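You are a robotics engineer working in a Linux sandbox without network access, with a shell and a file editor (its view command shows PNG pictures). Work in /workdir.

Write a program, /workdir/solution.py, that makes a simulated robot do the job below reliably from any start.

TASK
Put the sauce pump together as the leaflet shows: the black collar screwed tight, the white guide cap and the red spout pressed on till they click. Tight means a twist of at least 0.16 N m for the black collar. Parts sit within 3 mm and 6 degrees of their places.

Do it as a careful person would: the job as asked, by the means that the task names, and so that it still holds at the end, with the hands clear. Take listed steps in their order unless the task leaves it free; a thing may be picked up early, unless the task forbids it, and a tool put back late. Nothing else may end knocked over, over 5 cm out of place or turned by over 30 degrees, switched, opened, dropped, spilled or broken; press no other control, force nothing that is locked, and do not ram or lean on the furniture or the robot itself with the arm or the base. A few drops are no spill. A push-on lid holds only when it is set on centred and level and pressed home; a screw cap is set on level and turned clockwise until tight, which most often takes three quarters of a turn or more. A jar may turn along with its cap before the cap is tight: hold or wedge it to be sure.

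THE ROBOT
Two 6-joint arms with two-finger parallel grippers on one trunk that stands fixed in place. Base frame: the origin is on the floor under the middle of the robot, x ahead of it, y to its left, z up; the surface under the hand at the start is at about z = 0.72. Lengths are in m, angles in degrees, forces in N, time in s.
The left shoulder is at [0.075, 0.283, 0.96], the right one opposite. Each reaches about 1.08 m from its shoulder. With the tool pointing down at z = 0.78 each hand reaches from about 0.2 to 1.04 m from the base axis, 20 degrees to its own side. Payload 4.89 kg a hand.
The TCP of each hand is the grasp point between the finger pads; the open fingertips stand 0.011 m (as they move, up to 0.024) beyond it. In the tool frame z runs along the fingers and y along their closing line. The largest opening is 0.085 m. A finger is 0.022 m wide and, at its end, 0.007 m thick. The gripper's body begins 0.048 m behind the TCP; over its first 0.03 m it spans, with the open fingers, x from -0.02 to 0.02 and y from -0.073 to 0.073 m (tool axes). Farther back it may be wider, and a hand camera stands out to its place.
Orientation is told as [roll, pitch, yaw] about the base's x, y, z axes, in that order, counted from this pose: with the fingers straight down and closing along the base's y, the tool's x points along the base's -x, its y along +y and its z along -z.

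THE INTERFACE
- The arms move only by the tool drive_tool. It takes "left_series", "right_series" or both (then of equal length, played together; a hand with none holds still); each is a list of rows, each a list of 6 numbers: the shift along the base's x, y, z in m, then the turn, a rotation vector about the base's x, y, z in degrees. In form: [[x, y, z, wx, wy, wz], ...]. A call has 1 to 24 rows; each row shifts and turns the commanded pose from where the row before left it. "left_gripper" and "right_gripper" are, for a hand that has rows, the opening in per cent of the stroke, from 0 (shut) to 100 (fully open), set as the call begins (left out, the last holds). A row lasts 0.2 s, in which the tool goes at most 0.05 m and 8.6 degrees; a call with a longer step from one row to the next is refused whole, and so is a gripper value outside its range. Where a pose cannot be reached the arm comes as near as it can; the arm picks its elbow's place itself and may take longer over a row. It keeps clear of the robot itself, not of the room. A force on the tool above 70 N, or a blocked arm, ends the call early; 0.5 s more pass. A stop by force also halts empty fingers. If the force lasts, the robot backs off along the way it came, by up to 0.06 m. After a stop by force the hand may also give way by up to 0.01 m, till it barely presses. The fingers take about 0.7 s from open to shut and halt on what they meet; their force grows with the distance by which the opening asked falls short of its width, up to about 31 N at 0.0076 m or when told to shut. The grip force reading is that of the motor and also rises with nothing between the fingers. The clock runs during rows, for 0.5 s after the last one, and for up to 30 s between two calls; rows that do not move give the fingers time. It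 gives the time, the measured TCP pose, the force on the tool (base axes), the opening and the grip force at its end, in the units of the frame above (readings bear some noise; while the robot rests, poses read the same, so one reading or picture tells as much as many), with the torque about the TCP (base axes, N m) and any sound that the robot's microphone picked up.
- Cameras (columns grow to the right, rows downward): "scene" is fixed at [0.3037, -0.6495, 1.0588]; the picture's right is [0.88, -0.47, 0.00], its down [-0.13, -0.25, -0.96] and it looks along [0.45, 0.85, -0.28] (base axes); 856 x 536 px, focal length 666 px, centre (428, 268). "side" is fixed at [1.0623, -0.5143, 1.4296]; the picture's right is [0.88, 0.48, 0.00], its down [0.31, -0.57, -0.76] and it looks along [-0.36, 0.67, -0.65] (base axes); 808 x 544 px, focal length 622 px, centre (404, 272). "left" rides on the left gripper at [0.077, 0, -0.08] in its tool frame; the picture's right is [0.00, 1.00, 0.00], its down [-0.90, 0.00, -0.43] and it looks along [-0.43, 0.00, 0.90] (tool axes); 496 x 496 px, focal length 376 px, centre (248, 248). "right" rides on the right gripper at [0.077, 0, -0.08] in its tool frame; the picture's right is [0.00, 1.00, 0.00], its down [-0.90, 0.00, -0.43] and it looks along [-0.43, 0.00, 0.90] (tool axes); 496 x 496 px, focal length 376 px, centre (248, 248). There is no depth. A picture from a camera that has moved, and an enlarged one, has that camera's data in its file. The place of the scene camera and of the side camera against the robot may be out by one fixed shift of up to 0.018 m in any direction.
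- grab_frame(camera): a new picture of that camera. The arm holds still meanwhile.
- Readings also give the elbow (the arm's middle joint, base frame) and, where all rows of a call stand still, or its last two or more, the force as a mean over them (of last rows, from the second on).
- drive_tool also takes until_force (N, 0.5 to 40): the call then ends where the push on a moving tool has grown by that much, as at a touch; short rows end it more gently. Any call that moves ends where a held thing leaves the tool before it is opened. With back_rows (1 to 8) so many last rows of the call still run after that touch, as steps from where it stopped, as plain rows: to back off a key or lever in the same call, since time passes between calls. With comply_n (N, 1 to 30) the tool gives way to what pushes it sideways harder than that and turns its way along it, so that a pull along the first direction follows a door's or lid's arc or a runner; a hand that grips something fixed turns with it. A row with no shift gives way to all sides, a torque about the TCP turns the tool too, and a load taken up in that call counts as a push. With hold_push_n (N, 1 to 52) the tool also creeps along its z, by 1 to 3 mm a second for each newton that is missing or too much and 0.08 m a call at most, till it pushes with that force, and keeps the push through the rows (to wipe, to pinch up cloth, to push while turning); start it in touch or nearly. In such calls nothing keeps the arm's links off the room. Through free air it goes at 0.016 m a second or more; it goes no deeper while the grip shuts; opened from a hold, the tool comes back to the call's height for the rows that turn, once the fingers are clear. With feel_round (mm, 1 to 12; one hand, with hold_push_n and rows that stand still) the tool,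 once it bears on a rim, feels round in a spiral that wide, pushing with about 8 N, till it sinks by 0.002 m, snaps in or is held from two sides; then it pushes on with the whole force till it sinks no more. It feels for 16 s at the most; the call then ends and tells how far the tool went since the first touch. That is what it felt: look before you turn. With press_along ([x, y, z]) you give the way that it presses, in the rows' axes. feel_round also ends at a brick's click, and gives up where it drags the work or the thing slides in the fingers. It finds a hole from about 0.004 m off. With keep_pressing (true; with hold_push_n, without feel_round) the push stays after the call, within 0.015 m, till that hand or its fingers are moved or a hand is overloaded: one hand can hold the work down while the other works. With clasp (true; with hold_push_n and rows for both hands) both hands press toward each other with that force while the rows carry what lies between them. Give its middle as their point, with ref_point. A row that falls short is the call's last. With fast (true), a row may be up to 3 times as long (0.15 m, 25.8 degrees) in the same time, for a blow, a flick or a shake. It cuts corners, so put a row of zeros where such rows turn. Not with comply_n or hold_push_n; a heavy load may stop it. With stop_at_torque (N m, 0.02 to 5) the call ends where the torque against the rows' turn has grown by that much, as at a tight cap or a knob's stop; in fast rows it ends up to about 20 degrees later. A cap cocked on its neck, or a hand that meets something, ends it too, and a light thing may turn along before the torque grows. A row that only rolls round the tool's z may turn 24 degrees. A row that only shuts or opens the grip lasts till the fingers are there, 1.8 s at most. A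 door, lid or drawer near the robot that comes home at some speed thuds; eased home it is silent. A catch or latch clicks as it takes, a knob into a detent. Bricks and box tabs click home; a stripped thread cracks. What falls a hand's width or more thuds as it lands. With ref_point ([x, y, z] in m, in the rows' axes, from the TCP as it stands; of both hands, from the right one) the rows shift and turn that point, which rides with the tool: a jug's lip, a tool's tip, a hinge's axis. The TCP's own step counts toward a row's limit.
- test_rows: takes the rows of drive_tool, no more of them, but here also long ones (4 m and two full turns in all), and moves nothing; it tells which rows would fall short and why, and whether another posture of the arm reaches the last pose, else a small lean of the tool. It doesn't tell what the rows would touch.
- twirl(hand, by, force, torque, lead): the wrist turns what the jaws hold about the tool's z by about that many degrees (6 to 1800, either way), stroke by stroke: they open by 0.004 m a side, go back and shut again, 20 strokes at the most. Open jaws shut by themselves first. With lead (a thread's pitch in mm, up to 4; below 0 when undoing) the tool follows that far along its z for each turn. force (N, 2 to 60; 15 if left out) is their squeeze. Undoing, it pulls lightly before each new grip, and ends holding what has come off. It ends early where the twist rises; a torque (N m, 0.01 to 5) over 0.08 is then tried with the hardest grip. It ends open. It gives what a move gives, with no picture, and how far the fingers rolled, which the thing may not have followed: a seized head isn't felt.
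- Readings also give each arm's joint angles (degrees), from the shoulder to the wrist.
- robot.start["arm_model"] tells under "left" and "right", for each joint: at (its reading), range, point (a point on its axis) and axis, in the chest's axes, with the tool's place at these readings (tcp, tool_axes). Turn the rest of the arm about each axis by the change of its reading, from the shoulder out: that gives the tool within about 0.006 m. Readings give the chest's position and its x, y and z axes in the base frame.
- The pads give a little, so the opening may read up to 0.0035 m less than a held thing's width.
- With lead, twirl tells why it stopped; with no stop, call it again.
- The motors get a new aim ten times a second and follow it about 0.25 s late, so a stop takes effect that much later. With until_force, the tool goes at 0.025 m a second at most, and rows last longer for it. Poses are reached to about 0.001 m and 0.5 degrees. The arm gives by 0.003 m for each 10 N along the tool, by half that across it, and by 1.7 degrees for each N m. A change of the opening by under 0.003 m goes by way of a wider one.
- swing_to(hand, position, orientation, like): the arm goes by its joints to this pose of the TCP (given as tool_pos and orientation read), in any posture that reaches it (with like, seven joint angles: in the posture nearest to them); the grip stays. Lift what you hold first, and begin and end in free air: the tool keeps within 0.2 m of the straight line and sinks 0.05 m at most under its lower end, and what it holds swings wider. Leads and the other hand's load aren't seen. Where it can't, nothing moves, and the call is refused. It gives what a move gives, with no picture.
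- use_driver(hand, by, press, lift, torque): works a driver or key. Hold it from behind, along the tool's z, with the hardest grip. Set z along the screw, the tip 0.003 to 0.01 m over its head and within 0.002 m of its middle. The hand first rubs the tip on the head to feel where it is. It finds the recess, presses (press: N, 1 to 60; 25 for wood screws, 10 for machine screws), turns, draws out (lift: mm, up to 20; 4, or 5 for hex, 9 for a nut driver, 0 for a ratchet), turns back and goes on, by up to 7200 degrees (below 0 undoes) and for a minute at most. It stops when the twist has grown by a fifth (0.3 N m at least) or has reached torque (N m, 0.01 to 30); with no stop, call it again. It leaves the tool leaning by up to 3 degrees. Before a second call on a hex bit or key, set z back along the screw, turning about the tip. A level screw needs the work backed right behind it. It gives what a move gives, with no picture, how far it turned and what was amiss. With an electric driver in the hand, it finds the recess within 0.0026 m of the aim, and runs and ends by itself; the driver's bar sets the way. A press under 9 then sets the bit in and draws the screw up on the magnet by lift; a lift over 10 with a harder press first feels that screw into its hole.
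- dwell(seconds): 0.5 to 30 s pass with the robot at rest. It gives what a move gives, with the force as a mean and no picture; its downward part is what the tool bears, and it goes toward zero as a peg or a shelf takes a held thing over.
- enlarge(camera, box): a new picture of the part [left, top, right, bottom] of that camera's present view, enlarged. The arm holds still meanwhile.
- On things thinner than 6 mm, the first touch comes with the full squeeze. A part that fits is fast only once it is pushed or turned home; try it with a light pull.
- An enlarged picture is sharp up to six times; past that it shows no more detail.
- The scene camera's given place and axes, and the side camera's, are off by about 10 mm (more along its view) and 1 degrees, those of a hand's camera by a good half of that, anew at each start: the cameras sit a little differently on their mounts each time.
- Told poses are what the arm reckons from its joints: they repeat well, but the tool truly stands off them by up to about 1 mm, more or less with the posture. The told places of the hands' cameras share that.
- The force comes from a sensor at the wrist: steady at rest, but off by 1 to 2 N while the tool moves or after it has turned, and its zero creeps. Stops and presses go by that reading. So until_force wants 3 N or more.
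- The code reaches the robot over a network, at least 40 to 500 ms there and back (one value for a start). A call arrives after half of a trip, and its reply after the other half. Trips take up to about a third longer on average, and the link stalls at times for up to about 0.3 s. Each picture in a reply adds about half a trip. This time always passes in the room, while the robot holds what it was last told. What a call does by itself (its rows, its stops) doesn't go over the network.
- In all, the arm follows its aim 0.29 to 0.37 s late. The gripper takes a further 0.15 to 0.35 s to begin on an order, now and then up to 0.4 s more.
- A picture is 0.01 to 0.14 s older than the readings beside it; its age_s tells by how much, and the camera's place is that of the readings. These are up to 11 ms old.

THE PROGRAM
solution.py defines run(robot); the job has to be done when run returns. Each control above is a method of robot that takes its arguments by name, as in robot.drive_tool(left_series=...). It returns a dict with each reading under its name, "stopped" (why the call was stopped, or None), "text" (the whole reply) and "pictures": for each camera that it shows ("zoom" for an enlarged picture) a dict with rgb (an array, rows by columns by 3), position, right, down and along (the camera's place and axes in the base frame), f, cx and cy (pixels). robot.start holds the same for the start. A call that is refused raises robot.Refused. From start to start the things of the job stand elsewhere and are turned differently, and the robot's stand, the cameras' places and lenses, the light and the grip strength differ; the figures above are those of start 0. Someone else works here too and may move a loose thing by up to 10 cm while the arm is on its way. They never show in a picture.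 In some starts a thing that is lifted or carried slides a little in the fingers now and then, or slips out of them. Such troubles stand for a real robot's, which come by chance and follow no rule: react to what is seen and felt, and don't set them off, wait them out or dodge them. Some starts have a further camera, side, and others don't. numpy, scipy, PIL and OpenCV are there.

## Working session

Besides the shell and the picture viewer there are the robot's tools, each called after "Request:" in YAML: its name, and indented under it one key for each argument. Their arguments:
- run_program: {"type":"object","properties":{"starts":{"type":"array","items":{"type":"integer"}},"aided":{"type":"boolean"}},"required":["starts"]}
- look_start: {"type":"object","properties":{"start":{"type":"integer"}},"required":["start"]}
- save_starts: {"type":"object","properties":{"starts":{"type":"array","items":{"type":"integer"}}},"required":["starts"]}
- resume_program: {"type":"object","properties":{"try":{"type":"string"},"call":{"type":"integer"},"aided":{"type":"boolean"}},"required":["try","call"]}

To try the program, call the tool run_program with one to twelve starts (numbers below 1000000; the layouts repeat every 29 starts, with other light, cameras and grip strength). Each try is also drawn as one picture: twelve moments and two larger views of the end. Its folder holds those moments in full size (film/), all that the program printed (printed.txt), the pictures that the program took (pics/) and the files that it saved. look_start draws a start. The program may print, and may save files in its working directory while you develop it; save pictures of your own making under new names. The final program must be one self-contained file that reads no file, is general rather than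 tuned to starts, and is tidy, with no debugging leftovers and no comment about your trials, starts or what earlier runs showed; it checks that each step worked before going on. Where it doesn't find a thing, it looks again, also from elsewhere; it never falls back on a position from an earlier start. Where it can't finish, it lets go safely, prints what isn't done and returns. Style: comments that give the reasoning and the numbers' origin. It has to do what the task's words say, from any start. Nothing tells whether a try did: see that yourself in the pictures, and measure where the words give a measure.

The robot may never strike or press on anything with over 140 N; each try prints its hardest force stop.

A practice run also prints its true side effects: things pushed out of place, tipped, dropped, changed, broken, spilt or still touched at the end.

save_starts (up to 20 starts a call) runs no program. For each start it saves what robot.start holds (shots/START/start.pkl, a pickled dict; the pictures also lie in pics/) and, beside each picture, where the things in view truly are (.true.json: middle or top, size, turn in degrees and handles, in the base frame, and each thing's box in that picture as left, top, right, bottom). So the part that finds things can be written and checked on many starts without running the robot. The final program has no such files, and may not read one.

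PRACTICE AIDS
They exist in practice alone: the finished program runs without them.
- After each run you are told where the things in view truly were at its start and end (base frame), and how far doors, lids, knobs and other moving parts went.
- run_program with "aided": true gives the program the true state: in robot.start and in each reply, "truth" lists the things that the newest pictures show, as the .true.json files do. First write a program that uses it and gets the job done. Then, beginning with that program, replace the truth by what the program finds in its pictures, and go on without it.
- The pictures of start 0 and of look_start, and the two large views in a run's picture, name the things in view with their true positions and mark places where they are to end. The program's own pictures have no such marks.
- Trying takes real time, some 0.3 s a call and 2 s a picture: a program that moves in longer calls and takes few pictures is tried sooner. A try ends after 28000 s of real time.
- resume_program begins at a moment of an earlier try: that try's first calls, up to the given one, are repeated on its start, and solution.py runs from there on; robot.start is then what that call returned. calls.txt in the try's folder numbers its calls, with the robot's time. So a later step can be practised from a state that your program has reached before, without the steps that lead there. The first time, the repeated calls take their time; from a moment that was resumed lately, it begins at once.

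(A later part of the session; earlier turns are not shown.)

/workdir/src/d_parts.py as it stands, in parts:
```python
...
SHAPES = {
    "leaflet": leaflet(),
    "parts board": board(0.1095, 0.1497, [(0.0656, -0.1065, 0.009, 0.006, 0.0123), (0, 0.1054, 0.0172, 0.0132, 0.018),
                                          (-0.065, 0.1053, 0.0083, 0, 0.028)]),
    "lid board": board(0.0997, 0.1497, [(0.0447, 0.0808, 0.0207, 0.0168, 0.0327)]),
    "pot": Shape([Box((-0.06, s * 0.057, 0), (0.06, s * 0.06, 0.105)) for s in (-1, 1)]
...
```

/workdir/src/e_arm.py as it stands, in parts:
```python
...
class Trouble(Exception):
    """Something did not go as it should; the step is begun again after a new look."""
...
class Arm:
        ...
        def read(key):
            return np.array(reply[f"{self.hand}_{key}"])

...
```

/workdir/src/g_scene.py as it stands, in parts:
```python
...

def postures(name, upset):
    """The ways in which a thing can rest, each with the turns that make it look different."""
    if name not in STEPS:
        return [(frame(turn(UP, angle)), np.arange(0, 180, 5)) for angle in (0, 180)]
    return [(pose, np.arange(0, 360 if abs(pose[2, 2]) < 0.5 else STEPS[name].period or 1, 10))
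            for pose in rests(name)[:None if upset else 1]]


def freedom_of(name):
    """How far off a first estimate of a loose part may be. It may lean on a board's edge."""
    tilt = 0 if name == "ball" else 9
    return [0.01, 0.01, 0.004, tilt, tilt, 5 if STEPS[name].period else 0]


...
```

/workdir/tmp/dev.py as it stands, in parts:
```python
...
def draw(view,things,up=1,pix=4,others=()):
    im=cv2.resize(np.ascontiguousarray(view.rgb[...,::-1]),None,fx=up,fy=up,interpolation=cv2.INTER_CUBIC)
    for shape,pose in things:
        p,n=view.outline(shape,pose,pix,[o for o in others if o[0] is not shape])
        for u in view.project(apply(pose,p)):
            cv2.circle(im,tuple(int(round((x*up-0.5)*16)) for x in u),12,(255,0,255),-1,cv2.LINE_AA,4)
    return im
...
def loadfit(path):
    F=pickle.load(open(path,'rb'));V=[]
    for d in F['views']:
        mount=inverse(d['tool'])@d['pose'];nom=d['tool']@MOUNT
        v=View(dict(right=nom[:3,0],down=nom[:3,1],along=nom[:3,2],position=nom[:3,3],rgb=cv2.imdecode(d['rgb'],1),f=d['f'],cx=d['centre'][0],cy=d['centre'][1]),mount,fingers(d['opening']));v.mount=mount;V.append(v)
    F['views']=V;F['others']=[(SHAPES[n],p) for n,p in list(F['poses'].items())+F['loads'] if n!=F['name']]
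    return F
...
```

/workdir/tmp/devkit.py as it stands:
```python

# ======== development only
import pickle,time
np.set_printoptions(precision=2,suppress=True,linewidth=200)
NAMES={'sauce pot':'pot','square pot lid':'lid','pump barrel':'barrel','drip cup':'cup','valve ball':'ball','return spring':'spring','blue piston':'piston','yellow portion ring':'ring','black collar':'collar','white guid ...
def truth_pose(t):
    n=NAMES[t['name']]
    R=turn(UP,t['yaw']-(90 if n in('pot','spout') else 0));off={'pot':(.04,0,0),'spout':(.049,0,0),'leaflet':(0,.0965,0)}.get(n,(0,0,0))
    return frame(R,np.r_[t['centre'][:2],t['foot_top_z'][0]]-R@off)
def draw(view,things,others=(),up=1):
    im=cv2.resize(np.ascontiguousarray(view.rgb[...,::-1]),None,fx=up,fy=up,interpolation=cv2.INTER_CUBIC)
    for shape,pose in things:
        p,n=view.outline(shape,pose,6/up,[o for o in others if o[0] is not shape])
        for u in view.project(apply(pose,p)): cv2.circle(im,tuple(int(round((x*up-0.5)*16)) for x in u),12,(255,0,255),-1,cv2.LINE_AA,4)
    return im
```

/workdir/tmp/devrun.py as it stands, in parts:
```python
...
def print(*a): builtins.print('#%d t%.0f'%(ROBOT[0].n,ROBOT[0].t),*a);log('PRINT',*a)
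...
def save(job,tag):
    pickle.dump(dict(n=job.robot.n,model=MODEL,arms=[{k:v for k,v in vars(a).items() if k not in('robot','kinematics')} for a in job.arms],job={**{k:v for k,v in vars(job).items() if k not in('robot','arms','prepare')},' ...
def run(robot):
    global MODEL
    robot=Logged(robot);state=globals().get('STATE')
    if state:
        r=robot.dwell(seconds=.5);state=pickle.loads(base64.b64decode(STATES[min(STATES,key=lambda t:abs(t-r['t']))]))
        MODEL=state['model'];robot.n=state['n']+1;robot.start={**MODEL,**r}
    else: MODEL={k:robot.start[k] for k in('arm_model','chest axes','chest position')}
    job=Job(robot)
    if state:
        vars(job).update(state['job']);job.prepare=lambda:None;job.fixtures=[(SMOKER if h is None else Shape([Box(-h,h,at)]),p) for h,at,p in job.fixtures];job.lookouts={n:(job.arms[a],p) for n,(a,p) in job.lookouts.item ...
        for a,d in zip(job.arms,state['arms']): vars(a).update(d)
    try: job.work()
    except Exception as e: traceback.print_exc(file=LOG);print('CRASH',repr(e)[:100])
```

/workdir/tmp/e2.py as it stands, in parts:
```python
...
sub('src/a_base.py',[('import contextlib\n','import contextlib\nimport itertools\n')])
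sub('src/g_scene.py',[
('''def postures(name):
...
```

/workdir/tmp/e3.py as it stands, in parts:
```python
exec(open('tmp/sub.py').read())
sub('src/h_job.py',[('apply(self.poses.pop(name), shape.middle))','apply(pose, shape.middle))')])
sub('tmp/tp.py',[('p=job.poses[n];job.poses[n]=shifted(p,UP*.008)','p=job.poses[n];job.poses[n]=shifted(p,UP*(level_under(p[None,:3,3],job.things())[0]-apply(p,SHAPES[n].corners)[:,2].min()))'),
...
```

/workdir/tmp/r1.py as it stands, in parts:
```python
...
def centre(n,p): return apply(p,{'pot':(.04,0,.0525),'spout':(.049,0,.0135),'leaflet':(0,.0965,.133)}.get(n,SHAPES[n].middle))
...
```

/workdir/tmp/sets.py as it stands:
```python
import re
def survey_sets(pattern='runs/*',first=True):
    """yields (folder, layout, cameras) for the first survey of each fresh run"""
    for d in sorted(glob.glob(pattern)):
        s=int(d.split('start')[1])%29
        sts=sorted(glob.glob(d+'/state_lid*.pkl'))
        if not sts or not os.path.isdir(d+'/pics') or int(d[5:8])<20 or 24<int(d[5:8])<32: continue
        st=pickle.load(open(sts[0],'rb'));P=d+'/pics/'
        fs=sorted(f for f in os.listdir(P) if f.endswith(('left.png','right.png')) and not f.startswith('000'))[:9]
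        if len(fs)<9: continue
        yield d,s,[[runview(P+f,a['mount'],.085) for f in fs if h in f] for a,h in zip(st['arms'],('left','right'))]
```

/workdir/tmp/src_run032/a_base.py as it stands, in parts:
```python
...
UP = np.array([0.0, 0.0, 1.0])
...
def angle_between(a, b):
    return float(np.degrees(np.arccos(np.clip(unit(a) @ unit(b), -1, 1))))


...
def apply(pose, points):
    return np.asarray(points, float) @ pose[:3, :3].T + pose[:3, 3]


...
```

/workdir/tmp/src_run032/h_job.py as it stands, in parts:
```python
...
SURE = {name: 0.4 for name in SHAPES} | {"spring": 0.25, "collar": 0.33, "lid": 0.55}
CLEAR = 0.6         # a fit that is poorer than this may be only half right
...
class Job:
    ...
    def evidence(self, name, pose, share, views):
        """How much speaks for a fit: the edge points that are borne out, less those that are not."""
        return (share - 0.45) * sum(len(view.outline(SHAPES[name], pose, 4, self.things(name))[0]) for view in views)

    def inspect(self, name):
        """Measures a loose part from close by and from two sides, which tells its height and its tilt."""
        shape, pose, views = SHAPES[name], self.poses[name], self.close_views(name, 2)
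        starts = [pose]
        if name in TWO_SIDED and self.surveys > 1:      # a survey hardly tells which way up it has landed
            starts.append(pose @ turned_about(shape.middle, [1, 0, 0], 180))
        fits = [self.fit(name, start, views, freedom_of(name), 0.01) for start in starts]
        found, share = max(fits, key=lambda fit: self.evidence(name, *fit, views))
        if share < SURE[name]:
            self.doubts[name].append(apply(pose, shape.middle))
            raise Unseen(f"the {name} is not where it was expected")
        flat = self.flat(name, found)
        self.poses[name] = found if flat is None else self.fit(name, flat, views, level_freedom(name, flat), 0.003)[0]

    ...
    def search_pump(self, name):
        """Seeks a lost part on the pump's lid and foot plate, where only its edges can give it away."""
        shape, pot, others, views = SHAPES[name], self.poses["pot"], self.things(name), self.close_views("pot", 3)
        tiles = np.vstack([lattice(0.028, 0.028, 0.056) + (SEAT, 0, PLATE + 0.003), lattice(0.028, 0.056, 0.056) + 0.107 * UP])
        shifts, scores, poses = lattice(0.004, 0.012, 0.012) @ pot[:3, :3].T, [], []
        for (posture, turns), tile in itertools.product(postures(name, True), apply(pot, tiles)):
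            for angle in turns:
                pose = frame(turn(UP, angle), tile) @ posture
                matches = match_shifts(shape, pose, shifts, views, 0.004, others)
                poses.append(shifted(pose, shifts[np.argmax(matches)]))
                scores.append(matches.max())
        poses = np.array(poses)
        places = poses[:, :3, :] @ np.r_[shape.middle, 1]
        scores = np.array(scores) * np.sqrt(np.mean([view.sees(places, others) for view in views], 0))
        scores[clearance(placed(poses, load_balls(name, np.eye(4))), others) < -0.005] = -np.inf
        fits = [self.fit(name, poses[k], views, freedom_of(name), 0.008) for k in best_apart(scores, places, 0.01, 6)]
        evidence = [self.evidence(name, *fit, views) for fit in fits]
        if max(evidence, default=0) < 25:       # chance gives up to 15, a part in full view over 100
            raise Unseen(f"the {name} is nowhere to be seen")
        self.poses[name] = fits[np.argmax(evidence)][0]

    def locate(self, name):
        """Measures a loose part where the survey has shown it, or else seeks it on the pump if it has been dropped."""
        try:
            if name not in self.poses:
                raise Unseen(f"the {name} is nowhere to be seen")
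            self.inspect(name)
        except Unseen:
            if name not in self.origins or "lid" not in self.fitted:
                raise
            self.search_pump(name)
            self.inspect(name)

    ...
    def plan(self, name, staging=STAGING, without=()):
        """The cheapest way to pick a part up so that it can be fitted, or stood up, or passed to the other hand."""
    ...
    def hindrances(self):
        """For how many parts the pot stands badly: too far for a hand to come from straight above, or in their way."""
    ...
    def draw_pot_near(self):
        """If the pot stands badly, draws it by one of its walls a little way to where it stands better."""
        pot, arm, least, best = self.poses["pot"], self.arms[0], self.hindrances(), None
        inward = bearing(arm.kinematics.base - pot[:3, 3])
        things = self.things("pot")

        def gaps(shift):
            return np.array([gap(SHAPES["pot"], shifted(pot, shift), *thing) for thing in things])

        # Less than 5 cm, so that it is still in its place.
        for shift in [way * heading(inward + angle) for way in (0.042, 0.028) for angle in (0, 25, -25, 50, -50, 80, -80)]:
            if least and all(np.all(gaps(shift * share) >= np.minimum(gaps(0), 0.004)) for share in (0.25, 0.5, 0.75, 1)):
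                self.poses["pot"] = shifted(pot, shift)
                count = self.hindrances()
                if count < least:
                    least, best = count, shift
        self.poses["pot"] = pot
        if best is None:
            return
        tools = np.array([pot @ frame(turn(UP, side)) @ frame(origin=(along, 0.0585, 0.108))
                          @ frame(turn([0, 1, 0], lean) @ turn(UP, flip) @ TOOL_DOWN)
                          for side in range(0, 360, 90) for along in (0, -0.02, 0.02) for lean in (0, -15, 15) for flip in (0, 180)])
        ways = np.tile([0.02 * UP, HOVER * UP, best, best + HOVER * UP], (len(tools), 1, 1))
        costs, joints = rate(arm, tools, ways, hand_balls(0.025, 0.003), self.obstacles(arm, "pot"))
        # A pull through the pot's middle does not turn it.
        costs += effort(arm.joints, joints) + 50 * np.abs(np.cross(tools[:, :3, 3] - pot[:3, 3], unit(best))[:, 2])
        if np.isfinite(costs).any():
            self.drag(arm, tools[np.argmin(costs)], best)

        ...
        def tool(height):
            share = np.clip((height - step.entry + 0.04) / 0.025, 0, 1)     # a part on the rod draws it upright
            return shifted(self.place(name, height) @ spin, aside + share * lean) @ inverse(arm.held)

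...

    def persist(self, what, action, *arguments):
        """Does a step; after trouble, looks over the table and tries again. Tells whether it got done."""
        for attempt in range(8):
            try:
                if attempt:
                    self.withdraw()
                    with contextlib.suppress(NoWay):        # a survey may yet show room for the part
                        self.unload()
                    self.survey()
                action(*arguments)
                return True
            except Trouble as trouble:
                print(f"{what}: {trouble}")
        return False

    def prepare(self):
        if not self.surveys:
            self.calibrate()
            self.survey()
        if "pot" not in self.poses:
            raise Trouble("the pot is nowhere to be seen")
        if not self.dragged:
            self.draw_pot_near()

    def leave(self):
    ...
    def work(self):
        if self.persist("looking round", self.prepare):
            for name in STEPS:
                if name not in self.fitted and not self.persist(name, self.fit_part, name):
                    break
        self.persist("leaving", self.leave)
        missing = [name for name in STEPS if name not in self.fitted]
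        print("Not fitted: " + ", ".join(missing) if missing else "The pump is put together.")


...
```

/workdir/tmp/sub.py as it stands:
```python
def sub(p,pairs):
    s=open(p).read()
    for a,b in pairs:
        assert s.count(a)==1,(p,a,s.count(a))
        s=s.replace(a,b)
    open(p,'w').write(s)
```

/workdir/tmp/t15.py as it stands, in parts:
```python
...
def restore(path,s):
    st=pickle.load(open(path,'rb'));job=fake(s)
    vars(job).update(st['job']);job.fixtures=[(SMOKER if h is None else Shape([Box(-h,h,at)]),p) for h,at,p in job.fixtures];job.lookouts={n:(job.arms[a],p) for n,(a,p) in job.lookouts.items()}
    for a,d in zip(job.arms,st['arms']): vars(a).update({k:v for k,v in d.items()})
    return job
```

```bash
cd /workdir; export OMP_NUM_THREADS=1 OPENBLAS_NUM_THREADS=1; python3 - <<'E'
exec(open('tmp/sub.py').read())
sub('src/g_scene.py',[("""def postures(name, upset):
    \"\"\"The ways in which a thing can rest, each with the turns that make it look different.\"\"\"
""","""def postures(name, upset, step=10):
    \"\"\"The ways in which a thing can rest, each with the turns, this many degrees apart, that make it look different.\"\"\"
"""),("STEPS[name].period or 1, 10))","STEPS[name].period or 1, step))")])
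sub('src/h_job.py',[("""        found, share = max(fits, key=lambda fit: self.evidence(name, *fit, views))
        if share < SURE[name]:
""","""        found, share = max(fits, key=lambda fit: self.evidence(name, *fit, views))
        for _ in range(3):      # a part that leans on another may be farther off than one fit reaches
            if 0.3 < share < CLEAR + 0.1:
                found, share = max((found, share), self.fit(name, found, views, freedom_of(name), 0.01), key=lambda fit: fit[1])
        if share < SURE[name]:
"""),
("""        \"\"\"Seeks a lost part on the pump's lid and foot plate, where only its edges can give it away.\"\"\"
""","""        \"\"\"Seeks a lost part on top of the pot and on its foot plate, where only its edges can give it away.\"\"\"
"""),
("""        for (posture, turns), tile in itertools.product(postures(name, True), apply(pot, tiles)):
""","""        ways = postures(name, True, np.degrees(0.007 / shape.extent))
        for (posture, turns), tile in itertools.product(ways, apply(pot, tiles)):
"""),
("""            if name not in self.origins or "lid" not in self.fitted:
""","""            if name not in self.origins:
"""),
("""    def persist(self, what, action, *arguments):
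        \"\"\"Does a step; after trouble, looks over the table and tries again. Tells whether it got done.\"\"\"
        for attempt in range(8):
""","""    def persist(self, what, action, *arguments, attempts=8):
        \"\"\"Does a step; after trouble, looks over the table and tries again. Tells whether it got done.\"\"\"
        for attempt in range(attempts):
"""),
("""            raise Trouble("the pot is nowhere to be seen")
        if not self.dragged:
            self.draw_pot_near()
""","""            raise Trouble("the pot is nowhere to be seen")
"""),
("""        if self.persist("looking round", self.prepare):
""","""        if self.persist("looking round", self.prepare):
            self.persist("drawing the pot near", self.draw_pot_near, attempts=3)        # the job may do without
"""),
("""        pot, arm, least, best = self.poses["pot"], self.arms[0], self.hindrances(), None
""","""        pot, arm, best = self.poses["pot"], self.arms[0], None
        least = 0 if self.dragged else self.hindrances()
""")])
s=open('tmp/devrun.py').read()
s=s.replace("job.prepare=lambda:None;","job.prepare=job.draw_pot_near=lambda:None;").replace("'prepare')}","'prepare','draw_pot_near')}")
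open('tmp/devrun.py','w').write(s)
E
cat > tmp/t50.py <<'E'
exec(open('tmp/t15.py').read())
job=restore('runs/032_start58/state_lid100.pkl',0)
F=loadfit('runs/032_start58/f011.pkl');del job.fit,job.evidence
job.close_views=lambda n,c:F['views']
def fit(name,pose,*a,f=job.fit):
    p,s=f(name,pose,*a);print(s,angle_between(p[:3,2],UP),(centre(name,p)-F['truth']['centre'])*1e3);return p,s
job.fit=fit
job.inspect('lid');cv2.imwrite('tmp/o.png',np.hstack([draw(v,[(SHAPES['lid'],job.poses['lid'])]) for v in F['views']]))
t=time.time();p=job.plan('lid');print(p and (p.cost,p.arm.hand,p.direct,angle_between(-p.tool[:3,2],UP)),time.time()-t)
E
python3 tmp/t50.py; cat tmp/devdrop_tail.py; ls runs/032_start69/state*
```

```text
0.4419969916343689 12.467961148615942 [ 1.21 -2.05 -4.16]
0.7841838598251343 13.547003835305388 [ 0.01 -0.97 -0.31]
(np.float64(1.0089041015442968), 'left', True, 13.547003835305388) 0.19308686256408691

# ======== practice drops
import zlib
DROP=dict(rng=None,plan=None,last=None)
def wrapfollow(f):
    def follow(self,poses,opening=None,**options):
        if DROP['rng'] is None:
            DROP['rng']=rng=np.random.default_rng(zlib.crc32(self.robot.start['pictures']['scene']['rgb'].tobytes()) if 'scene' in self.robot.start.get('pictures',{}) else 1)
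            DROP['plan']={} if globals().get('STATE') else {n:('carry' if rng.random()<.7 else 'lower') for n in rng.choice(list(STEPS),NDROP,replace=False,p=np.array([3,3,1,1,1,1,1,1,3,3])/18)}
            log('DROPS',DROP['plan'])
        rng=DROP['rng'];name=self.load;caller=sys._getframe(1).f_code.co_name
        if name and DROP['plan'].get(name)=={'go':'carry','lower':'lower'}.get(caller,0):
            del DROP['plan'][name];k=int(rng.integers(1,len(poses)) if caller=='go' else rng.integers(1,12)) if len(poses)>1 else 1
            f(self,poses[:k],opening,**options);self.load=None;self.heard=''
            f(self,poses[k:k+3] or [self.aim],STEPS[name].width+.008);self.robot.dwell(seconds=1)
            DROP['last']=name;log('DROPPED',name,caller,k,len(poses),'from',(self.pose@self.held)[:3,3].round(3))
            raise Trouble(f'the {name} was let fall')
        return f(self,poses,opening,**options)
    return follow
Arm.follow=wrapfollow(Arm.follow)
def wrapsurvey(f):
    def survey(self):
        f(self);n=DROP['last']
        if n and n not in self.fitted:
            t=TRUTH.get(n);rel=None if t is None else apply(inverse(self.poses['pot']),t['centre']).round(3)
            log('LANDED',n,t and (t['centre'],'tilt',t['tilt'],'seen at',t['n'],'rel pot',rel.tolist()),'found',n in self.poses and (apply(self.poses[n],SHAPES[n].middle).round(3).tolist(),round(angle_between(self.poses[n][:3,2],UP))))
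            DROP['count']=DROP.get('count',0)+1 if DROP.get('who')==n else 1;DROP['who']=n
            if DROP['count']>=3: raise SystemError('gave up on '+n)
    return survey
Job.survey=wrapsurvey(Job.survey)
NDROP=5
runs/032_start69/state_lid25.pkl
runs/032_start69/state_lid63.pkl
runs/032_start69/state_lid90.pkl
```

```bash
cd /workdir; awk 'length>120 {print FILENAME":"FNR": "length}' src/*.py | wc -l; awk 'length>120 {print FILENAME":"FNR":"$0}' src/*.py; cat tmp/build.py
```

```text
36
src/c_views.py:184:    logs = np.log(look_up(view.smooth, np.clip(view.project(centre + ball.radius * disc + shifts[:, None]), 1, view.size - 1)))
src/d_parts.py:45:    "lid": Shape([Box((-0.062, -0.062, 0.0086), (0.062, 0.062, 0.0106)), Box((-0.056, -0.056, 0), (0.056, 0.056, 0.009)),
src/d_parts.py:58:    "spring": Shape([Tube(0.0117, 0.0015, 0.0817, 0.0097), Tube(0.0108, 0, 0.002, 0.0106), Tube(0.0108, 0.08, 0.0835, 0.0106)],
src/d_parts.py:69:    "spout": Shape([Tube(0.019, 0, 0.0224), Tube(0.015, 0, 0.0266), Box((0.02, -0.0035, 0.012), (0.112, 0.0035, 0.0185)),
src/d_parts.py:72:                   rods=[(UP * 0, UP * 0.0224, 0.0189), (np.array([0.02, 0, 0.0155]), np.array([0.108, 0, 0.0147]), 0.0048)]),
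src/d_parts.py:79:SMOKER = Shape([Tube(radius, 0, height, at=frame(origin=(-0.14, 1.35, 0))) for radius, height in ((0.33, 0.92), (0.27, 1.02))])
src/e_arm.py:108:        """Goes through poses a row apart. Tells whether a stop that the options ask for came; other stops are trouble."""
src/e_arm.py:205:        links = [Tube(0.08, -0.03, np.linalg.norm(b - a) + 0.03, at=frame(align(UP, b - a), a)) for a, b in zip(p, p[1:])]
src/f_plan.py:52:        poses = np.array(stations[:1] + [pose for a, b in zip(stations, stations[1:]) for pose in straight(a, b, 0.012)])
src/f_plan.py:71:    if np.linalg.norm(difference(arm.pose, goal)[:3]) < 0.15 and gaps.min() > min(gaps[0] - 0.002, gaps[-1] - 0.002, ROOM):
src/f_plan.py:78:            used = np.cumsum(np.maximum(np.linalg.norm(rows[:, :3], axis=1) / 0.04, np.linalg.norm(rows[:, 3:], axis=1) / 7.2))
src/f_plan.py:96:            contact = frame(turn([0, 1, 0], lean + flip) @ TOOL_DOWN, (np.sign(lean) * aside, 0, fingertip(step.width) - depth))
src/g_scene.py:66:        shares = dict(print=ramp(lines, 0.02, 0.1) * cv2.blur(grey, (7, 7)), grey=grey, dark=grey * ramp(light, -0.15, -0.45), pale=grey * ramp(light, -0.45, -0.15),
src/g_scene.py:96:        beside = beside[~shape.hides(apply(inverse(pose), beside - UP), apply(inverse(pose), pose[:3, 3] + 99 * UP), 0.003)]
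src/g_scene.py:97:        found += [(colour, sign / len(COLOURS[name]), points) for sign, points in ((1, inside), (-1.5 if name == "ball" else -1, beside))]
src/g_scene.py:206:            worth = [view.sees(apply(pose, shape.corners), self.known).mean() * view.scale(pose[:3, 3]) for view in self.views]
src/h_job.py:21:MEETINGS = [(x, y, z) for x in (0.5, 0.62, 0.74) for y in (-0.1, 0.05, 0.2) for z in (0.97, 1.07)]     # of the two hands
src/h_job.py:137:        others = self.things(name) + [(SHAPES[arm.load], arm.pose @ arm.held) for arm in self.arms if arm.load not in (None, name)]
src/h_job.py:161:            costs, joints = rate(arm, tools, np.tile(-0.02 * UP, (len(tools), 1, 1)), hand_balls(0.085), self.obstacles(arm))
src/h_job.py:162:            costs += effort(arm.joints, joints) + 0.3 * (arm.hand == "right") + 2 * (bool(views) and self.is_parked(arm))
src/h_job.py:165:                hidden = np.any([shape.hides(apply(inverse(at), marks), apply(inverse(at), eye)) for shape, at in self.things(name)], 0)
src/h_job.py:167:                looks.append((cost + 5 * hidden.mean() + abs(angle_between(eye - middle, UP) - 28) / 20 - apart / 8, arm, tool))
src/h_job.py:195:                found, share = max((found, share), self.fit(name, found, views, freedom_of(name), 0.01), key=lambda fit: fit[1])
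src/h_job.py:213:        leaning = np.degrees(PLATE / np.ptp(shape.corners @ axes[:2].T, axis=0).max())      # as it would on a board's edge
src/h_job.py:222:        tiles = np.vstack([lattice(0.028, 0.028, 0.056) + (SEAT, 0, PLATE + 0.003), lattice(0.028, 0.056, 0.056) + 0.107 * UP])
src/h_job.py:261:                pose, share = max((pose, share), self.fit(name, before, views, times * freedom, span), key=lambda fit: fit[1])
src/h_job.py:314:        spots, tilt, best = {arm: self.spots(arm, name, pose) for arm in self.arms}, angle_between(pose[:3, 2], UP), None
src/h_job.py:316:        choices = [(cost + extra, aim, held, arm) for cost, fits, held in holds(name, tilt) for aim, extra in aims.items()
src/h_job.py:338:                if total[k] < (best.cost if best else np.inf) and (aim != "pass" or takings(name, inverse(tools[k]) @ pose)):
src/h_job.py:508:        for shift in [way * heading(inward + angle) for way in (0.042, 0.028) for angle in (0, 25, -25, 50, -50, 80, -80)]:
src/h_job.py:509:            if least and all(np.all(gaps(shift * share) >= np.minimum(gaps(0), 0.004)) for share in (0.25, 0.5, 0.75, 1)):
src/h_job.py:519:                          for side in range(0, 360, 90) for along in (0, -0.02, 0.02) for lean in (0, -15, 15) for flip in (0, 180)])
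src/h_job.py:561:        seen = able * [len(arm.preview(tool).outline(SHAPES[mate], self.poses[mate], 2, self.things(mate))[0]) for tool in tools]
src/h_job.py:658:            costs, joints = rate(arm, tools, np.tile(-0.01 * UP, (len(tools), 1, 1)), hand_balls(arm.opening), self.obstacles(arm))
src/h_job.py:673:            return max(share for _, share in fit_widely(shape, home, views, [0.002, 0.002, 0, 0, 0, 0], 0.004, ())) > bar
src/h_job.py:694:            if name == "spout" and name in self.fast and angle_between(self.poses[name][:3, 0], self.place(name)[:3, 0]) > 3:
import sys,glob,base64,os,pickle
s=''.join(open(f).read() for f in sorted(glob.glob('/workdir/src/*.py')))
if len(sys.argv)>1:
    s+=open('/workdir/tmp/devkit.py').read()
    if len(sys.argv)>2:
        S={}
        for f in sys.argv[2:]:
            st=pickle.load(open(f,'rb')) if 0 else None
            n=''.join(c for c in os.path.basename(f) if c.isdigit())
            t=[float(l.split()[1]) for l in open(os.path.dirname(f)+'/calls.txt') if l.split()[0]==n][0]
            S[t]=base64.b64encode(open(f,'rb').read()).decode()
        s+='\nimport base64\nSTATES=%r\nSTATE=True\n'%S
    s+=open(sys.argv[1]).read()
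open('/workdir/solution.py','w').write(s);compile(s,'solution.py','exec')
```

```bash
cd /workdir; export OMP_NUM_THREADS=1 OPENBLAS_NUM_THREADS=1; cp -r src tmp/src_pretidy; (python3 tmp/tp.py 0 1 2 3 4 5 6 7 8 9 > tmp/tp_a0.txt 2>&1 &); (python3 tmp/tp.py 10 11 12 13 14 15 16 17 18 19 > tmp/tp_b0.txt 2>&1 &) ; sleep 5; python3 tmp/build.py tmp/devrun.py runs/032_start69/state_lid90.pkl runs/032_start58/state_lid100.pkl
```

```text
(no output)
```

Request:
resume_program:
  try: "032_start69"
  call: 90
  aided: true

```text
start 69: the program ran to its end; ended at 1306 s after 403 calls; force stops 0; side effects: none; picture: runs/033_start69/film.png
truly, at the start (base frame, m): sauce pot middle [0.858, 0.182, 0.772], turned -98.0 degrees; square pot lid middle [0.664, 0.482, 0.742], turned -69.0 degrees; pump barrel middle [0.72, 0.311, 0.791], turned 115.0 degrees; drip cup middle [0.793, 0.454, 0.743], turned -105.0 degrees; valve ball middle [0.664, 0.144, 0.728], turned -114.0 degrees; return spring middle [0.889, -0.186, 0.77], turned -114.0 degrees; blue piston middle [0.794, -0.082, 0.769], turned -138.0 degrees; yellow portion ring middle [0.948, -0.136, 0.727], turned -108.0 degrees; black collar middle [0.726, -0.028, 0.737], turned -96.0 degrees; white guide cap middle [0.797, -0.241, 0.726], turned 140.0 degrees; red spout middle [0.659, -0.26, 0.733], turned -94.0 degrees; pot lid board middle [0.75, 0.395, 0.736], turned -90.0 degrees; pump parts board middle [0.75, -0.085, 0.734], turned -90.0 degrees
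truly, at the end (base frame, m): sauce pot middle [0.858, 0.182, 0.772], turned -99.0 degrees; square pot lid middle [0.897, 0.176, 0.831], turned -99.0 degrees; pump barrel middle [0.898, 0.177, 0.807], turned 66.0 degrees; drip cup middle [0.789, 0.193, 0.745], turned -109.0 degrees; valve ball middle [0.898, 0.177, 0.758], turned -84.0 degrees; return spring middle [0.896, 0.177, 0.794], turned -60.0 degrees; blue piston middle [0.898, 0.176, 0.878], turned -106.0 degrees; yellow portion ring middle [0.898, 0.177, 0.882], turned -67.0 degrees; black collar middle [0.897, 0.176, 0.844], turned -102.0 degrees; white guide cap middle [0.898, 0.177, 0.869], turned -144.0 degrees; red spout middle [0.849, 0.184, 0.921], turned -99.0 degrees
#267 t743 spring: the spring does not go on
#449 t1183 spout: the spout is not where it was expected
#493 t1306 The pump is put together.
```

```bash
cd /workdir; grep -v "    drive" runs/033_start69/log.txt | cut -c1-200 | sed -n '1,24p'; echo ...; grep -n "spring does not go" runs/033_start69/log.txt; awk '/DONE ball/,/DONE spring/' runs/033_start69/log.txt | cut -c1-200 | head -90
```

```text
#1 t249     dwell l 0 {'seconds': 0.5} [0.4199, 0.4201, 1.1013] F [4.1, -5.0, -0.3] T [0.8, 0.5, 0.01] o 0.0853 
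#95 t261 FIT f001 check lid share 0.29 moved [-5.9 -1.5  1.4  0.2 -1.3 -0.2] at [892.7 175.5 817.8] ERR [18.4  3.4 -6.7] tilt 1 true 0 yaw -1.8 0.4s
#95 t261 FIT f002 check lid share 0.41 moved [-6.8 -2.1  3.4 -2.7  2.6 -0.2] at [891.8 174.8 827.8] ERR [18.5  3.5  3.3] tilt 4 true 0 yaw -1.8 0.5s
#95 t261 CHECK lid False
#101 t273 FIT f003 search_pump lid share 0.84 moved [ 1.5  0.3 -1.2 -0.1 -0.3  2. ] at [875.3 172.5 825.8] ERR [1.3 0.5 1.3] tilt 0 true 0 yaw 0.1 1.1s
#101 t273 FIT f004 search_pump lid share 0.84 moved [-10.4   1.9  -1.2  -0.1  -0.3   2. ] at [875.3 172.5 825.8] ERR [1.3 0.5 1.3] tilt 0 true 0 yaw 0.1 0.9s
#101 t273 FIT f005 search_pump lid share 0.19 moved [-0.5  1.6 -1.8  4.3  2.  -0.3] at [785.6 193.4 729.2] ERR [-87.9  20.4 -95.3] tilt 5 true 0 yaw 2.3 0.7s
#101 t273 FIT f006 search_pump lid share 0.25 moved [ 0.3 -0.5 -1.5 -0.3 -0.5  1.7] at [834.4 176.9 825.5] ERR [-39.7   4.9   1. ] tilt 1 true 0 yaw -0.2 0.9s
#101 t273 FIT f007 search_pump lid share 0.26 moved [ 0.4 -0.5 -1.4 -0.1 -0.5 -2.5] at [878.9 207.3 825.6] ERR [ 4.8 35.3  1.1] tilt 1 true 0 yaw 0.2 0.9s
#101 t273 FIT f008 search_pump lid share 0.23 moved [-1.3 -0.3 -1.5  0.1 -0.5 -2.6] at [871.2 131.7 825.5] ERR [ -3.  -40.3   1. ] tilt 1 true 0 yaw 0.2 0.9s
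#105 t297 FIT f009 inspect lid share 0.85 moved [-0.2  0.1  0.4  0.   0.1 -0. ] at [875.1 172.5 826.1] ERR [1.1 0.5 1.6] tilt 0 true 0 yaw 0.1 0.8s
#105 t297 PLAN lid ('left', 'cost 0.7 lean 0', 0.058, True) 0.2s
#107 t300 FIT f010 pick lid share 0.81 moved [ 0.1 -0.4 -0.5 -0.   0.   0. ] at [875.3 172.1 825.7] ERR [1.2 0.2 1.2] tilt 0 true 0 yaw 0.2 0.5s
#114 t311 FIT f011 measure_load lid share 0.73 moved [ 0.   0.  -0.3 -0.   0.1 -0.1] at [904.7 163.5 879.8] ERR [0.7 0.5 0.3] tilt 0 true 0 yaw -0.4 0.5s
#115 t311 FIT f012 measure_pump pot share 0.93 moved [-0.5 -0.2  0.3 -0.   0.  -0.2] at [898.1 176.8 720.3] ERR [0.5 0.2 0.8] tilt 0 true 0 yaw 0.3 0.4s
#118 t322 LOWER lid True rest 0.3
#121 t325 FIT f013 check lid share 0.82 moved [ 0.3  0.   0.7 -0.1 -0.2 -0.1] at [898.5 176.8 817.5] ERR [ 0.4 -0.2  1. ] tilt 0 true 0 yaw 0.1 0.5s
#121 t325 CHECK lid True
#121 t325 DONE lid
#125 t332 FIT f014 inspect barrel share 0.74 moved [-1.1  0.4  0.1  0.1  0.3 -0. ] at [720.6 311.5 728.6] ERR [0.6 0.5 0.6] tilt 0 true 0 0.8s
#125 t332 FIT f015 inspect barrel share 0.74 moved [-0.   0.   0.5 -0.  -0.   0. ] at [720.6 311.5 728.5] ERR [0.6 0.5 0.5] tilt 0 true 0 0.6s
#125 t332 PLAN barrel ('left', 'cost 2.2 lean 15', 0.048, True) 0.5s
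#127 t336 FIT f016 pick barrel share 0.67 moved [ 0.2 -0.3 -0.3 -0.  -0.   0. ] at [720.7 311.2 728.2] ERR [0.7 0.2 0.2] tilt 0 true 0 0.5s
#133 t347 FIT f017 measure_load barrel share 0.56 moved [ 0.1 -0.1 -0.1 -0.  -0.1 -0. ] at [887.6 165.6 900.3] ERR [0.6 0.6 0.3] tilt 0 true 0 0.6s
...
225:#267 t743 PRINT spring: the spring does not go on
#192 t584 DONE ball
#193 t588     drive l 10 {'left_gripper': 100.0} [0.8382, -0.1532, 0.8733] F [-4.4, 3.8, -0.8] T [-0.57, -0.47, -0.03] o 0.0853 
#195 t594     drive l 24 {'left_gripper': 100.0} [0.8407, -0.1488, 0.904] F [0.4, -2.5, 0.6] T [0.35, 0.1, 0.1] o 0.0853 
#196 t598     drive l 12 {'left_gripper': 100.0} [0.8415, -0.1465, 0.8724] F [3.3, -5.6, 1.9] T [0.86, 0.45, 0.19] o 0.0853 
#197 t598 FIT f038 inspect spring share 0.54 moved [-0.5  1.4  2.1  0.8 -0.6 -0. ] at [ 890.  -185.6  728.9] ERR [0.9 0.3 0.6] tilt 0 true 0 0.5s
#197 t598 FIT f039 inspect spring share 0.55 moved [ 0.   0.   0.1 -0.1 -0.  -0. ] at [ 890.  -185.6  729. ] ERR [0.9 0.3 0.8] tilt 0 true 0 0.5s
#197 t598 FIT f040 inspect spring share 0.56 moved [-0. -0.  0. -0. -0. -0.] at [ 890.  -185.6  729. ] ERR [0.9 0.3 0.8] tilt 0 true 0 0.5s
#197 t598 FIT f041 inspect spring share 0.56 moved [-0. -0.  0. -0.  0. -0.] at [ 890.  -185.6  729. ] ERR [0.9 0.3 0.8] tilt 0 true 0 0.5s
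#197 t598 FIT f042 inspect spring share 0.53 moved [ 0.   0.1  0.3 -0.  -0.  -0. ] at [ 889.9 -185.6  728.3] ERR [0.9 0.4 0.1] tilt 0 true 0 0.4s
#197 t598 PLAN spring ('right', 'cost 3.5 lean 0', 0.0395, False) 0.9s
#198 t607     drive l 23  [0.419, 0.4197, 1.0992] F [1.4, -1.5, 0.5] T [0.25, 0.18, 0.01] o 0.0853 
#199 t612     drive r 18 {'right_gripper': 46.5} [0.8892, -0.1859, 0.8642] F [0.7, 0.3, 0.3] T [-0.03, 0.11, 0.01] o 0.0391 
#200 t612 FIT f043 pick spring share 0.49 moved [-0.4 -1.1 -0.3  0.   0.   0. ] at [ 889.5 -186.7  728. ] ERR [ 0.5 -0.7 -0.3] tilt 0 true 0 0.3s
#201 t613     drive r 1  [0.8891, -0.1877, 0.8484] F [0.4, 0.3, 0.3] T [-0.03, 0.08, 0.02] o 0.0391 
#202 t616     drive r 9 {'until_force': 5} [0.8893, -0.1875, 0.8038] F [-0.3, 0.3, 0.4] T [-0.05, -0.05, 0.01] o 0.0391 
#203 t618     drive r 1 {'right_gripper': 18.2} [0.8892, -0.1876, 0.8038] F [-0.3, 0.2, 0.0] T [-0.03, -0.04, 0.02] o 0.0241 
#204 t619     drive r 3  [0.889, -0.1876, 0.8233] F [0.3, 0.0, -1.7] T [0.0, 0.02, -0.01] o 0.0241 
#205 t623     drive r 13  [0.7003, 0.002, 0.8346] F [-0.7, -0.6, -0.8] T [0.06, -0.15, 0.0] o 0.0241 
#206 t623 FIT f044 measure_load spring share 0.66 moved [ 0.1  0.3  0.5  0.4 -0.4 -0. ] at [700.3   2.5 759.2] ERR [-0.   0.1 -0. ] tilt 1 true 1 0.4s
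#207 t626     drive r 5 {'until_force': 5} [0.701, 0.0014, 0.8095] F [0.3, 0.1, -0.3] T [-0.03, 0.04, -0.01] o 0.0241 
#208 t628     drive r 13 {'until_force': 3.5} [0.7008, 0.0013, 0.8039] F [-0.2, 0.2, 0.6] T [-0.04, -0.04, 0.01] o 0.0241 {'stopped': 'the tool changed by as much as was asked'}
#209 t629     drive r 1 {'right_gripper': 39.4} [0.7008, 0.0013, 0.8039] F [-0.2, 0.3, -0.1] T [-0.04, -0.03, 0.01] o 0.0336 
#210 t631     drive r 4  [0.701, 0.0016, 0.8644] F [0.0, 0.1, -0.6] T [-0.02, -0.01, -0.02] o 0.0339 
#210 t631 SET_DOWN
#211 t636     drive r 17  [0.4202, -0.4207, 1.0999] F [-0.1, 0.6, -0.2] T [-0.08, -0.02, 0.0] o 0.0339 
#212 t640     drive l 17 {'left_gripper': 100.0} [0.6729, 0.0136, 0.8876] F [-3.4, 2.3, 0.1] T [-0.36, -0.37, -0.01] o 0.0853 
#214 t644     drive l 9 {'left_gripper': 100.0} [0.7216, -0.0181, 0.888] F [-3.4, 3.4, 0.3] T [-0.58, -0.38, 0.01] o 0.0853 
#215 t644 FIT f045 inspect spring share 0.55 moved [0.1 0.7 0.7 0.3 0.  0. ] at [700.6   1.5 729.2] ERR [0.4 0.5 1. ] tilt 0 true 0 0.8s
#215 t644 FIT f046 inspect spring share 0.55 moved [ 0.  0.  0.  0. -0.  0.] at [700.6   1.5 729.2] ERR [0.4 0.6 1. ] tilt 0 true 0 0.6s
#215 t644 FIT f047 inspect spring share 0.55 moved [ 0.  0.  0.  0. -0.  0.] at [700.6   1.5 729.2] ERR [0.4 0.6 1. ] tilt 0 true 0 0.5s
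#215 t644 FIT f048 inspect spring share 0.55 moved [ 0.  0.  0.  0. -0.  0.] at [700.6   1.5 729.2] ERR [0.4 0.6 1. ] tilt 0 true 0 0.5s
#215 t644 FIT f049 inspect spring share 0.53 moved [-0.1  0.1 -0.3 -0.   0.   0. ] at [700.4   1.6 727.7] ERR [ 0.4  0.6 -0.6] tilt 0 true 0 0.5s
#215 t644 PLAN spring ('left', 'cost 1.5 lean 15', 0.0395, True) 0.8s
#216 t650     drive l 5 {'left_gripper': 46.5} [0.7092, 0.0178, 0.8607] F [-3.7, 2.6, 0.2] T [-0.43, -0.43, 0.15] o 0.04 
#217 t650 FIT f050 pick spring share 0.63 moved [-0.7 -1.8  0.1 -0.  -0.   0. ] at [699.7  -0.1 727.7] ERR [-0.3 -1.1 -0.5] tilt 0 true 0 0.4s
#218 t652     drive l 1  [0.707, 0.0123, 0.8463] F [-3.2, 2.8, 1.0] T [-0.42, -0.34, 0.12] o 0.04 
#219 t655     drive l 9 {'until_force': 5} [0.7002, 0.0019, 0.8028] F [0.0, -0.3, -0.7] T [0.02, 0.0, 0.01] o 0.04 
#220 t657     drive l 1 {'left_gripper': 18.2} [0.7002, 0.0018, 0.8028] F [-0.2, -0.2, -0.7] T [0.01, -0.03, 0.01] o 0.0235 
#221 t659     drive l 3  [0.7, 0.0019, 0.8229] F [-0.4, -0.3, -1.6] T [0.01, -0.04, 0.0] o 0.0235 
#222 t662     drive l 11  [0.8976, 0.1797, 0.9995] F [-0.1, -2.4, -1.0] T [0.3, -0.05, 0.02] o 0.0235 
#223 t662 FIT f051 measure_load spring share 0.64 moved [ 0.2 -1.4  1.6 -1.3 -0.3  0. ] at [898.2 176.3 926. ] ERR [ 0.9 -0.7  0.8] tilt 1 true 0 0.5s
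#224 t662 FIT f052 measure_pump barrel share 0.66 moved [ 0.1 -0.2  0.9  0.   0.   0. ] at [898.1 176.6 744.4] ERR [0.1 0.6 0.4] tilt 0 true 0 0.5s
#225 t665     drive l 1  [0.8981, 0.1781, 0.9994] F [-0.4, -1.8, -1.3] T [0.24, -0.1, 0.03] o 0.0235 
#226 t671     drive l 24 {'until_force': 6} [0.8981, 0.1784, 0.9447] F [0.2, 0.0, 1.5] T [0.04, 0.02, -0.01] o 0.0235 {'stopped': 'the tool changed by as much as was asked'}
#227 t671 FIT f053 measure_load spring share 0.67 moved [ 0.  -1.6 -0.1 -1.  -0.   0. ] at [898.  175.4 871. ] ERR [ 1.1 -2.   0.8] tilt 1 true 2 0.5s
#227 t671 LOWER spring False rest 47.7
#228 t673     drive l 3  [0.8981, 0.1781, 0.9506] F [0.6, 0.1, -0.3] T [-0.02, 0.1, -0.05] o 0.0235 
#229 t676     drive l 24 {'until_force': 6} [0.898, 0.1776, 0.9444] F [-0.4, 0.1, 1.1] T [0.0, -0.11, 0.03] o 0.0235 {'stopped': 'the tool changed by as much as was asked'}
#230 t676 FIT f054 measure_load spring share 0.65 moved [ 0.6 -0.   0.3 -0.2 -0.1 -0. ] at [899.  175.6 871.1] ERR [ 0.8 -2.2  0.8] tilt 0 true 2 0.4s
#230 t676 LOWER spring False rest 47.7
#231 t678     drive l 3  [0.8978, 0.1773, 0.95] F [0.4, -0.8, -0.6] T [0.09, 0.07, 0.0] o 0.0235 
#232 t682     drive l 24 {'until_force': 6} [0.8968, 0.1785, 0.9447] F [-0.4, 0.4, 1.5] T [-0.04, -0.06, 0.04] o 0.0235 {'stopped': 'the tool changed by as much as was asked'}
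#233 t682 FIT f055 measure_load spring share 0.67 moved [-0.4  0.  -0.1  0.1 -0.   0. ] at [897.3 176.6 871.3] ERR [ 1.1 -2.4  1. ] tilt 0 true 2 0.4s
#233 t682 LOWER spring False rest 47.9
#234 t684     drive l 3  [0.8966, 0.1783, 0.9506] F [-0.9, 0.6, -0.1] T [-0.07, -0.13, 0.01] o 0.0235 
#235 t687     drive l 24 {'until_force': 6} [0.8979, 0.1791, 0.9447] F [0.7, 0.6, 1.2] T [-0.06, 0.05, 0.02] o 0.0235 {'stopped': 'the tool changed by as much as was asked'}
#236 t687 FIT f056 measure_load spring share 0.69 moved [ 0.2  0.3 -0.3  0.1  0.1 -0. ] at [897.9 177.7 871. ] ERR [ 1.2 -2.4  0.7] tilt 0 true 3 0.5s
#236 t687 LOWER spring False rest 47.6
#237 t689     drive l 3  [0.8976, 0.179, 0.9501] F [0.3, 0.4, 0.2] T [-0.01, 0.03, -0.01] o 0.0235 
#238 t692     drive l 24 {'until_force': 6} [0.8971, 0.1781, 0.9445] F [0.2, -0.7, 1.2] T [0.09, 0.01, 0.03] o 0.0235 {'stopped': 'the tool changed by as much as was asked'}
#239 t692 FIT f057 measure_load spring share 0.66 moved [-0.  -0.2 -0.1 -0.1 -0.1 -0. ] at [897.8 176.3 870.7] ERR [ 0.6 -2.6  0.4] tilt 0 true 2 0.6s
#239 t692 LOWER spring False rest 47.3
#240 t694     drive l 3  [0.8972, 0.1781, 0.9499] F [0.7, 0.1, -1.0] T [-0.05, 0.11, -0.01] o 0.0235 
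#241 t697     drive l 24 {'until_force': 6} [0.8984, 0.1784, 0.9445] F [-0.1, -0.2, 2.5] T [0.11, -0.04, 0.03] o 0.0235 {'stopped': 'the tool changed by as much as was asked'}
#242 t697 FIT f058 measure_load spring share 0.67 moved [ 0.  -0.4  0.1  0.   0.   0. ] at [899.2 176.2 870.8] ERR [ 1.  -2.8  0.5] tilt 0 true 2 0.5s
#242 t697 LOWER spring False rest 47.4
#243 t700     drive l 3  [0.8979, 0.1782, 0.95] F [-0.6, 0.0, -0.1] T [0.02, -0.08, 0.02] o 0.0235 
#244 t703     drive l 24 {'until_force': 6} [0.898, 0.1764, 0.9443] F [-0.3, 0.1, 1.4] T [-0.01, -0.06, 0.01] o 0.0235 {'stopped': 'the tool changed by as much as was asked'}
#245 t703 FIT f059 measure_load spring share 0.68 moved [-0.   0.4 -0.   0.1 -0.  -0. ] at [897.8 174.9 870.6] ERR [ 1.1 -2.3  0.3] tilt 1 true 3 0.5s
#245 t703 LOWER spring False rest 47.2
#246 t705     drive l 3  [0.8977, 0.1762, 0.9496] F [0.1, -0.4, -1.1] T [0.05, 0.01, -0.01] o 0.0235 
#247 t708     drive l 24 {'until_force': 6} [0.8979, 0.1809, 0.9447] F [0.2, 0.5, 1.8] T [-0.08, -0.01, 0.03] o 0.0235 {'stopped': 'the tool changed by as much as was asked'}
#248 t708 FIT f060 measure_load spring share 0.68 moved [-0.  -0.1 -0.1  0.  -0.   0. ] at [898.5 178.8 870.9] ERR [ 1.4 -2.1  0.6] tilt 0 true 2 0.7s
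#248 t708 LOWER spring False rest 47.5
#249 t710     drive l 3  [0.8973, 0.1808, 0.9502] F [0.1, 0.9, 0.4] T [-0.12, 0.0, 0.0] o 0.0235 
#250 t714     drive l 24 {'until_force': 6} [0.8956, 0.1785, 0.9446] F [-0.3, -0.5, 1.6] T [0.06, -0.01, 0.03] o 0.0235 {'stopped': 'the tool changed by as much as was asked'}
#251 t714 FIT f061 measure_load spring share 0.67 moved [ 0.3  0.   0.7 -0.1  0.   0. ] at [896.1 176.2 871.4] ERR [ 1.2 -2.6  1.2] tilt 0 true 2 0.5s
#251 t714 LOWER spring False rest 48.1
#252 t716     drive l 3  [0.8956, 0.1783, 0.9503] F [0.3, 0.3, -0.4] T [-0.03, 0.05, -0.01] o 0.0235 
#253 t719     drive l 24 {'until_force': 6} [0.8987, 0.1787, 0.9444] F [0.3, -0.3, 2.3] T [0.05, -0.01, 0.03] o 0.0235 {'stopped': 'the tool changed by as much as was asked'}
#254 t719 FIT f062 measure_load spring share 0.67 moved [-0.1  0.2 -0.4  0.1  0.1  0. ] at [899.4 177.4 870.9] ERR [ 1.3 -1.9  0.6] tilt 0 true 3 0.6s
#254 t719 LOWER spring False rest 47.5
#255 t721     drive l 3  [0.8992, 0.1786, 0.9508] F [-0.3, -0.8, 0.1] T [0.13, -0.02, 0.01] o 0.0235 
#256 t724     drive l 24 {'until_force': 6} [0.898, 0.1783, 0.9447] F [0.2, -0.2, 0.5] T [0.02, -0.06, 0.02] o 0.0235 {'stopped': 'the tool changed by as much as was asked'}
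#257 t724 FIT f063 measure_load spring share 0.67 moved [-0.1 -0.  -0.2 -0.  -0.   0. ] at [898.3 176.1 871. ] ERR [ 1.4 -2.7  0.7] tilt 0 true 2 0.7s
#257 t724 LOWER spring False rest 47.6
#258 t727     drive l 3  [0.8984, 0.1781, 0.9498] F [0.0, -0.3, -0.3] T [0.04, -0.02, 0.01] o 0.0235 
#259 t730     drive l 24 {'until_force': 6} [0.8978, 0.1785, 0.9448] F [0.9, 0.0, 1.0] T [0.02, 0.07, 0.01] o 0.0235 {'stopped': 'the tool changed by as much as was asked'}
#260 t730 FIT f064 measure_load spring share 0.69 moved [-0.2 -0.1 -0.1 -0.   0.  -0. ] at [898.5 176.5 871. ] ERR [ 1.3 -2.5  0.7] tilt 0 true 2 0.7s
#260 t730 LOWER spring False rest 47.6
```

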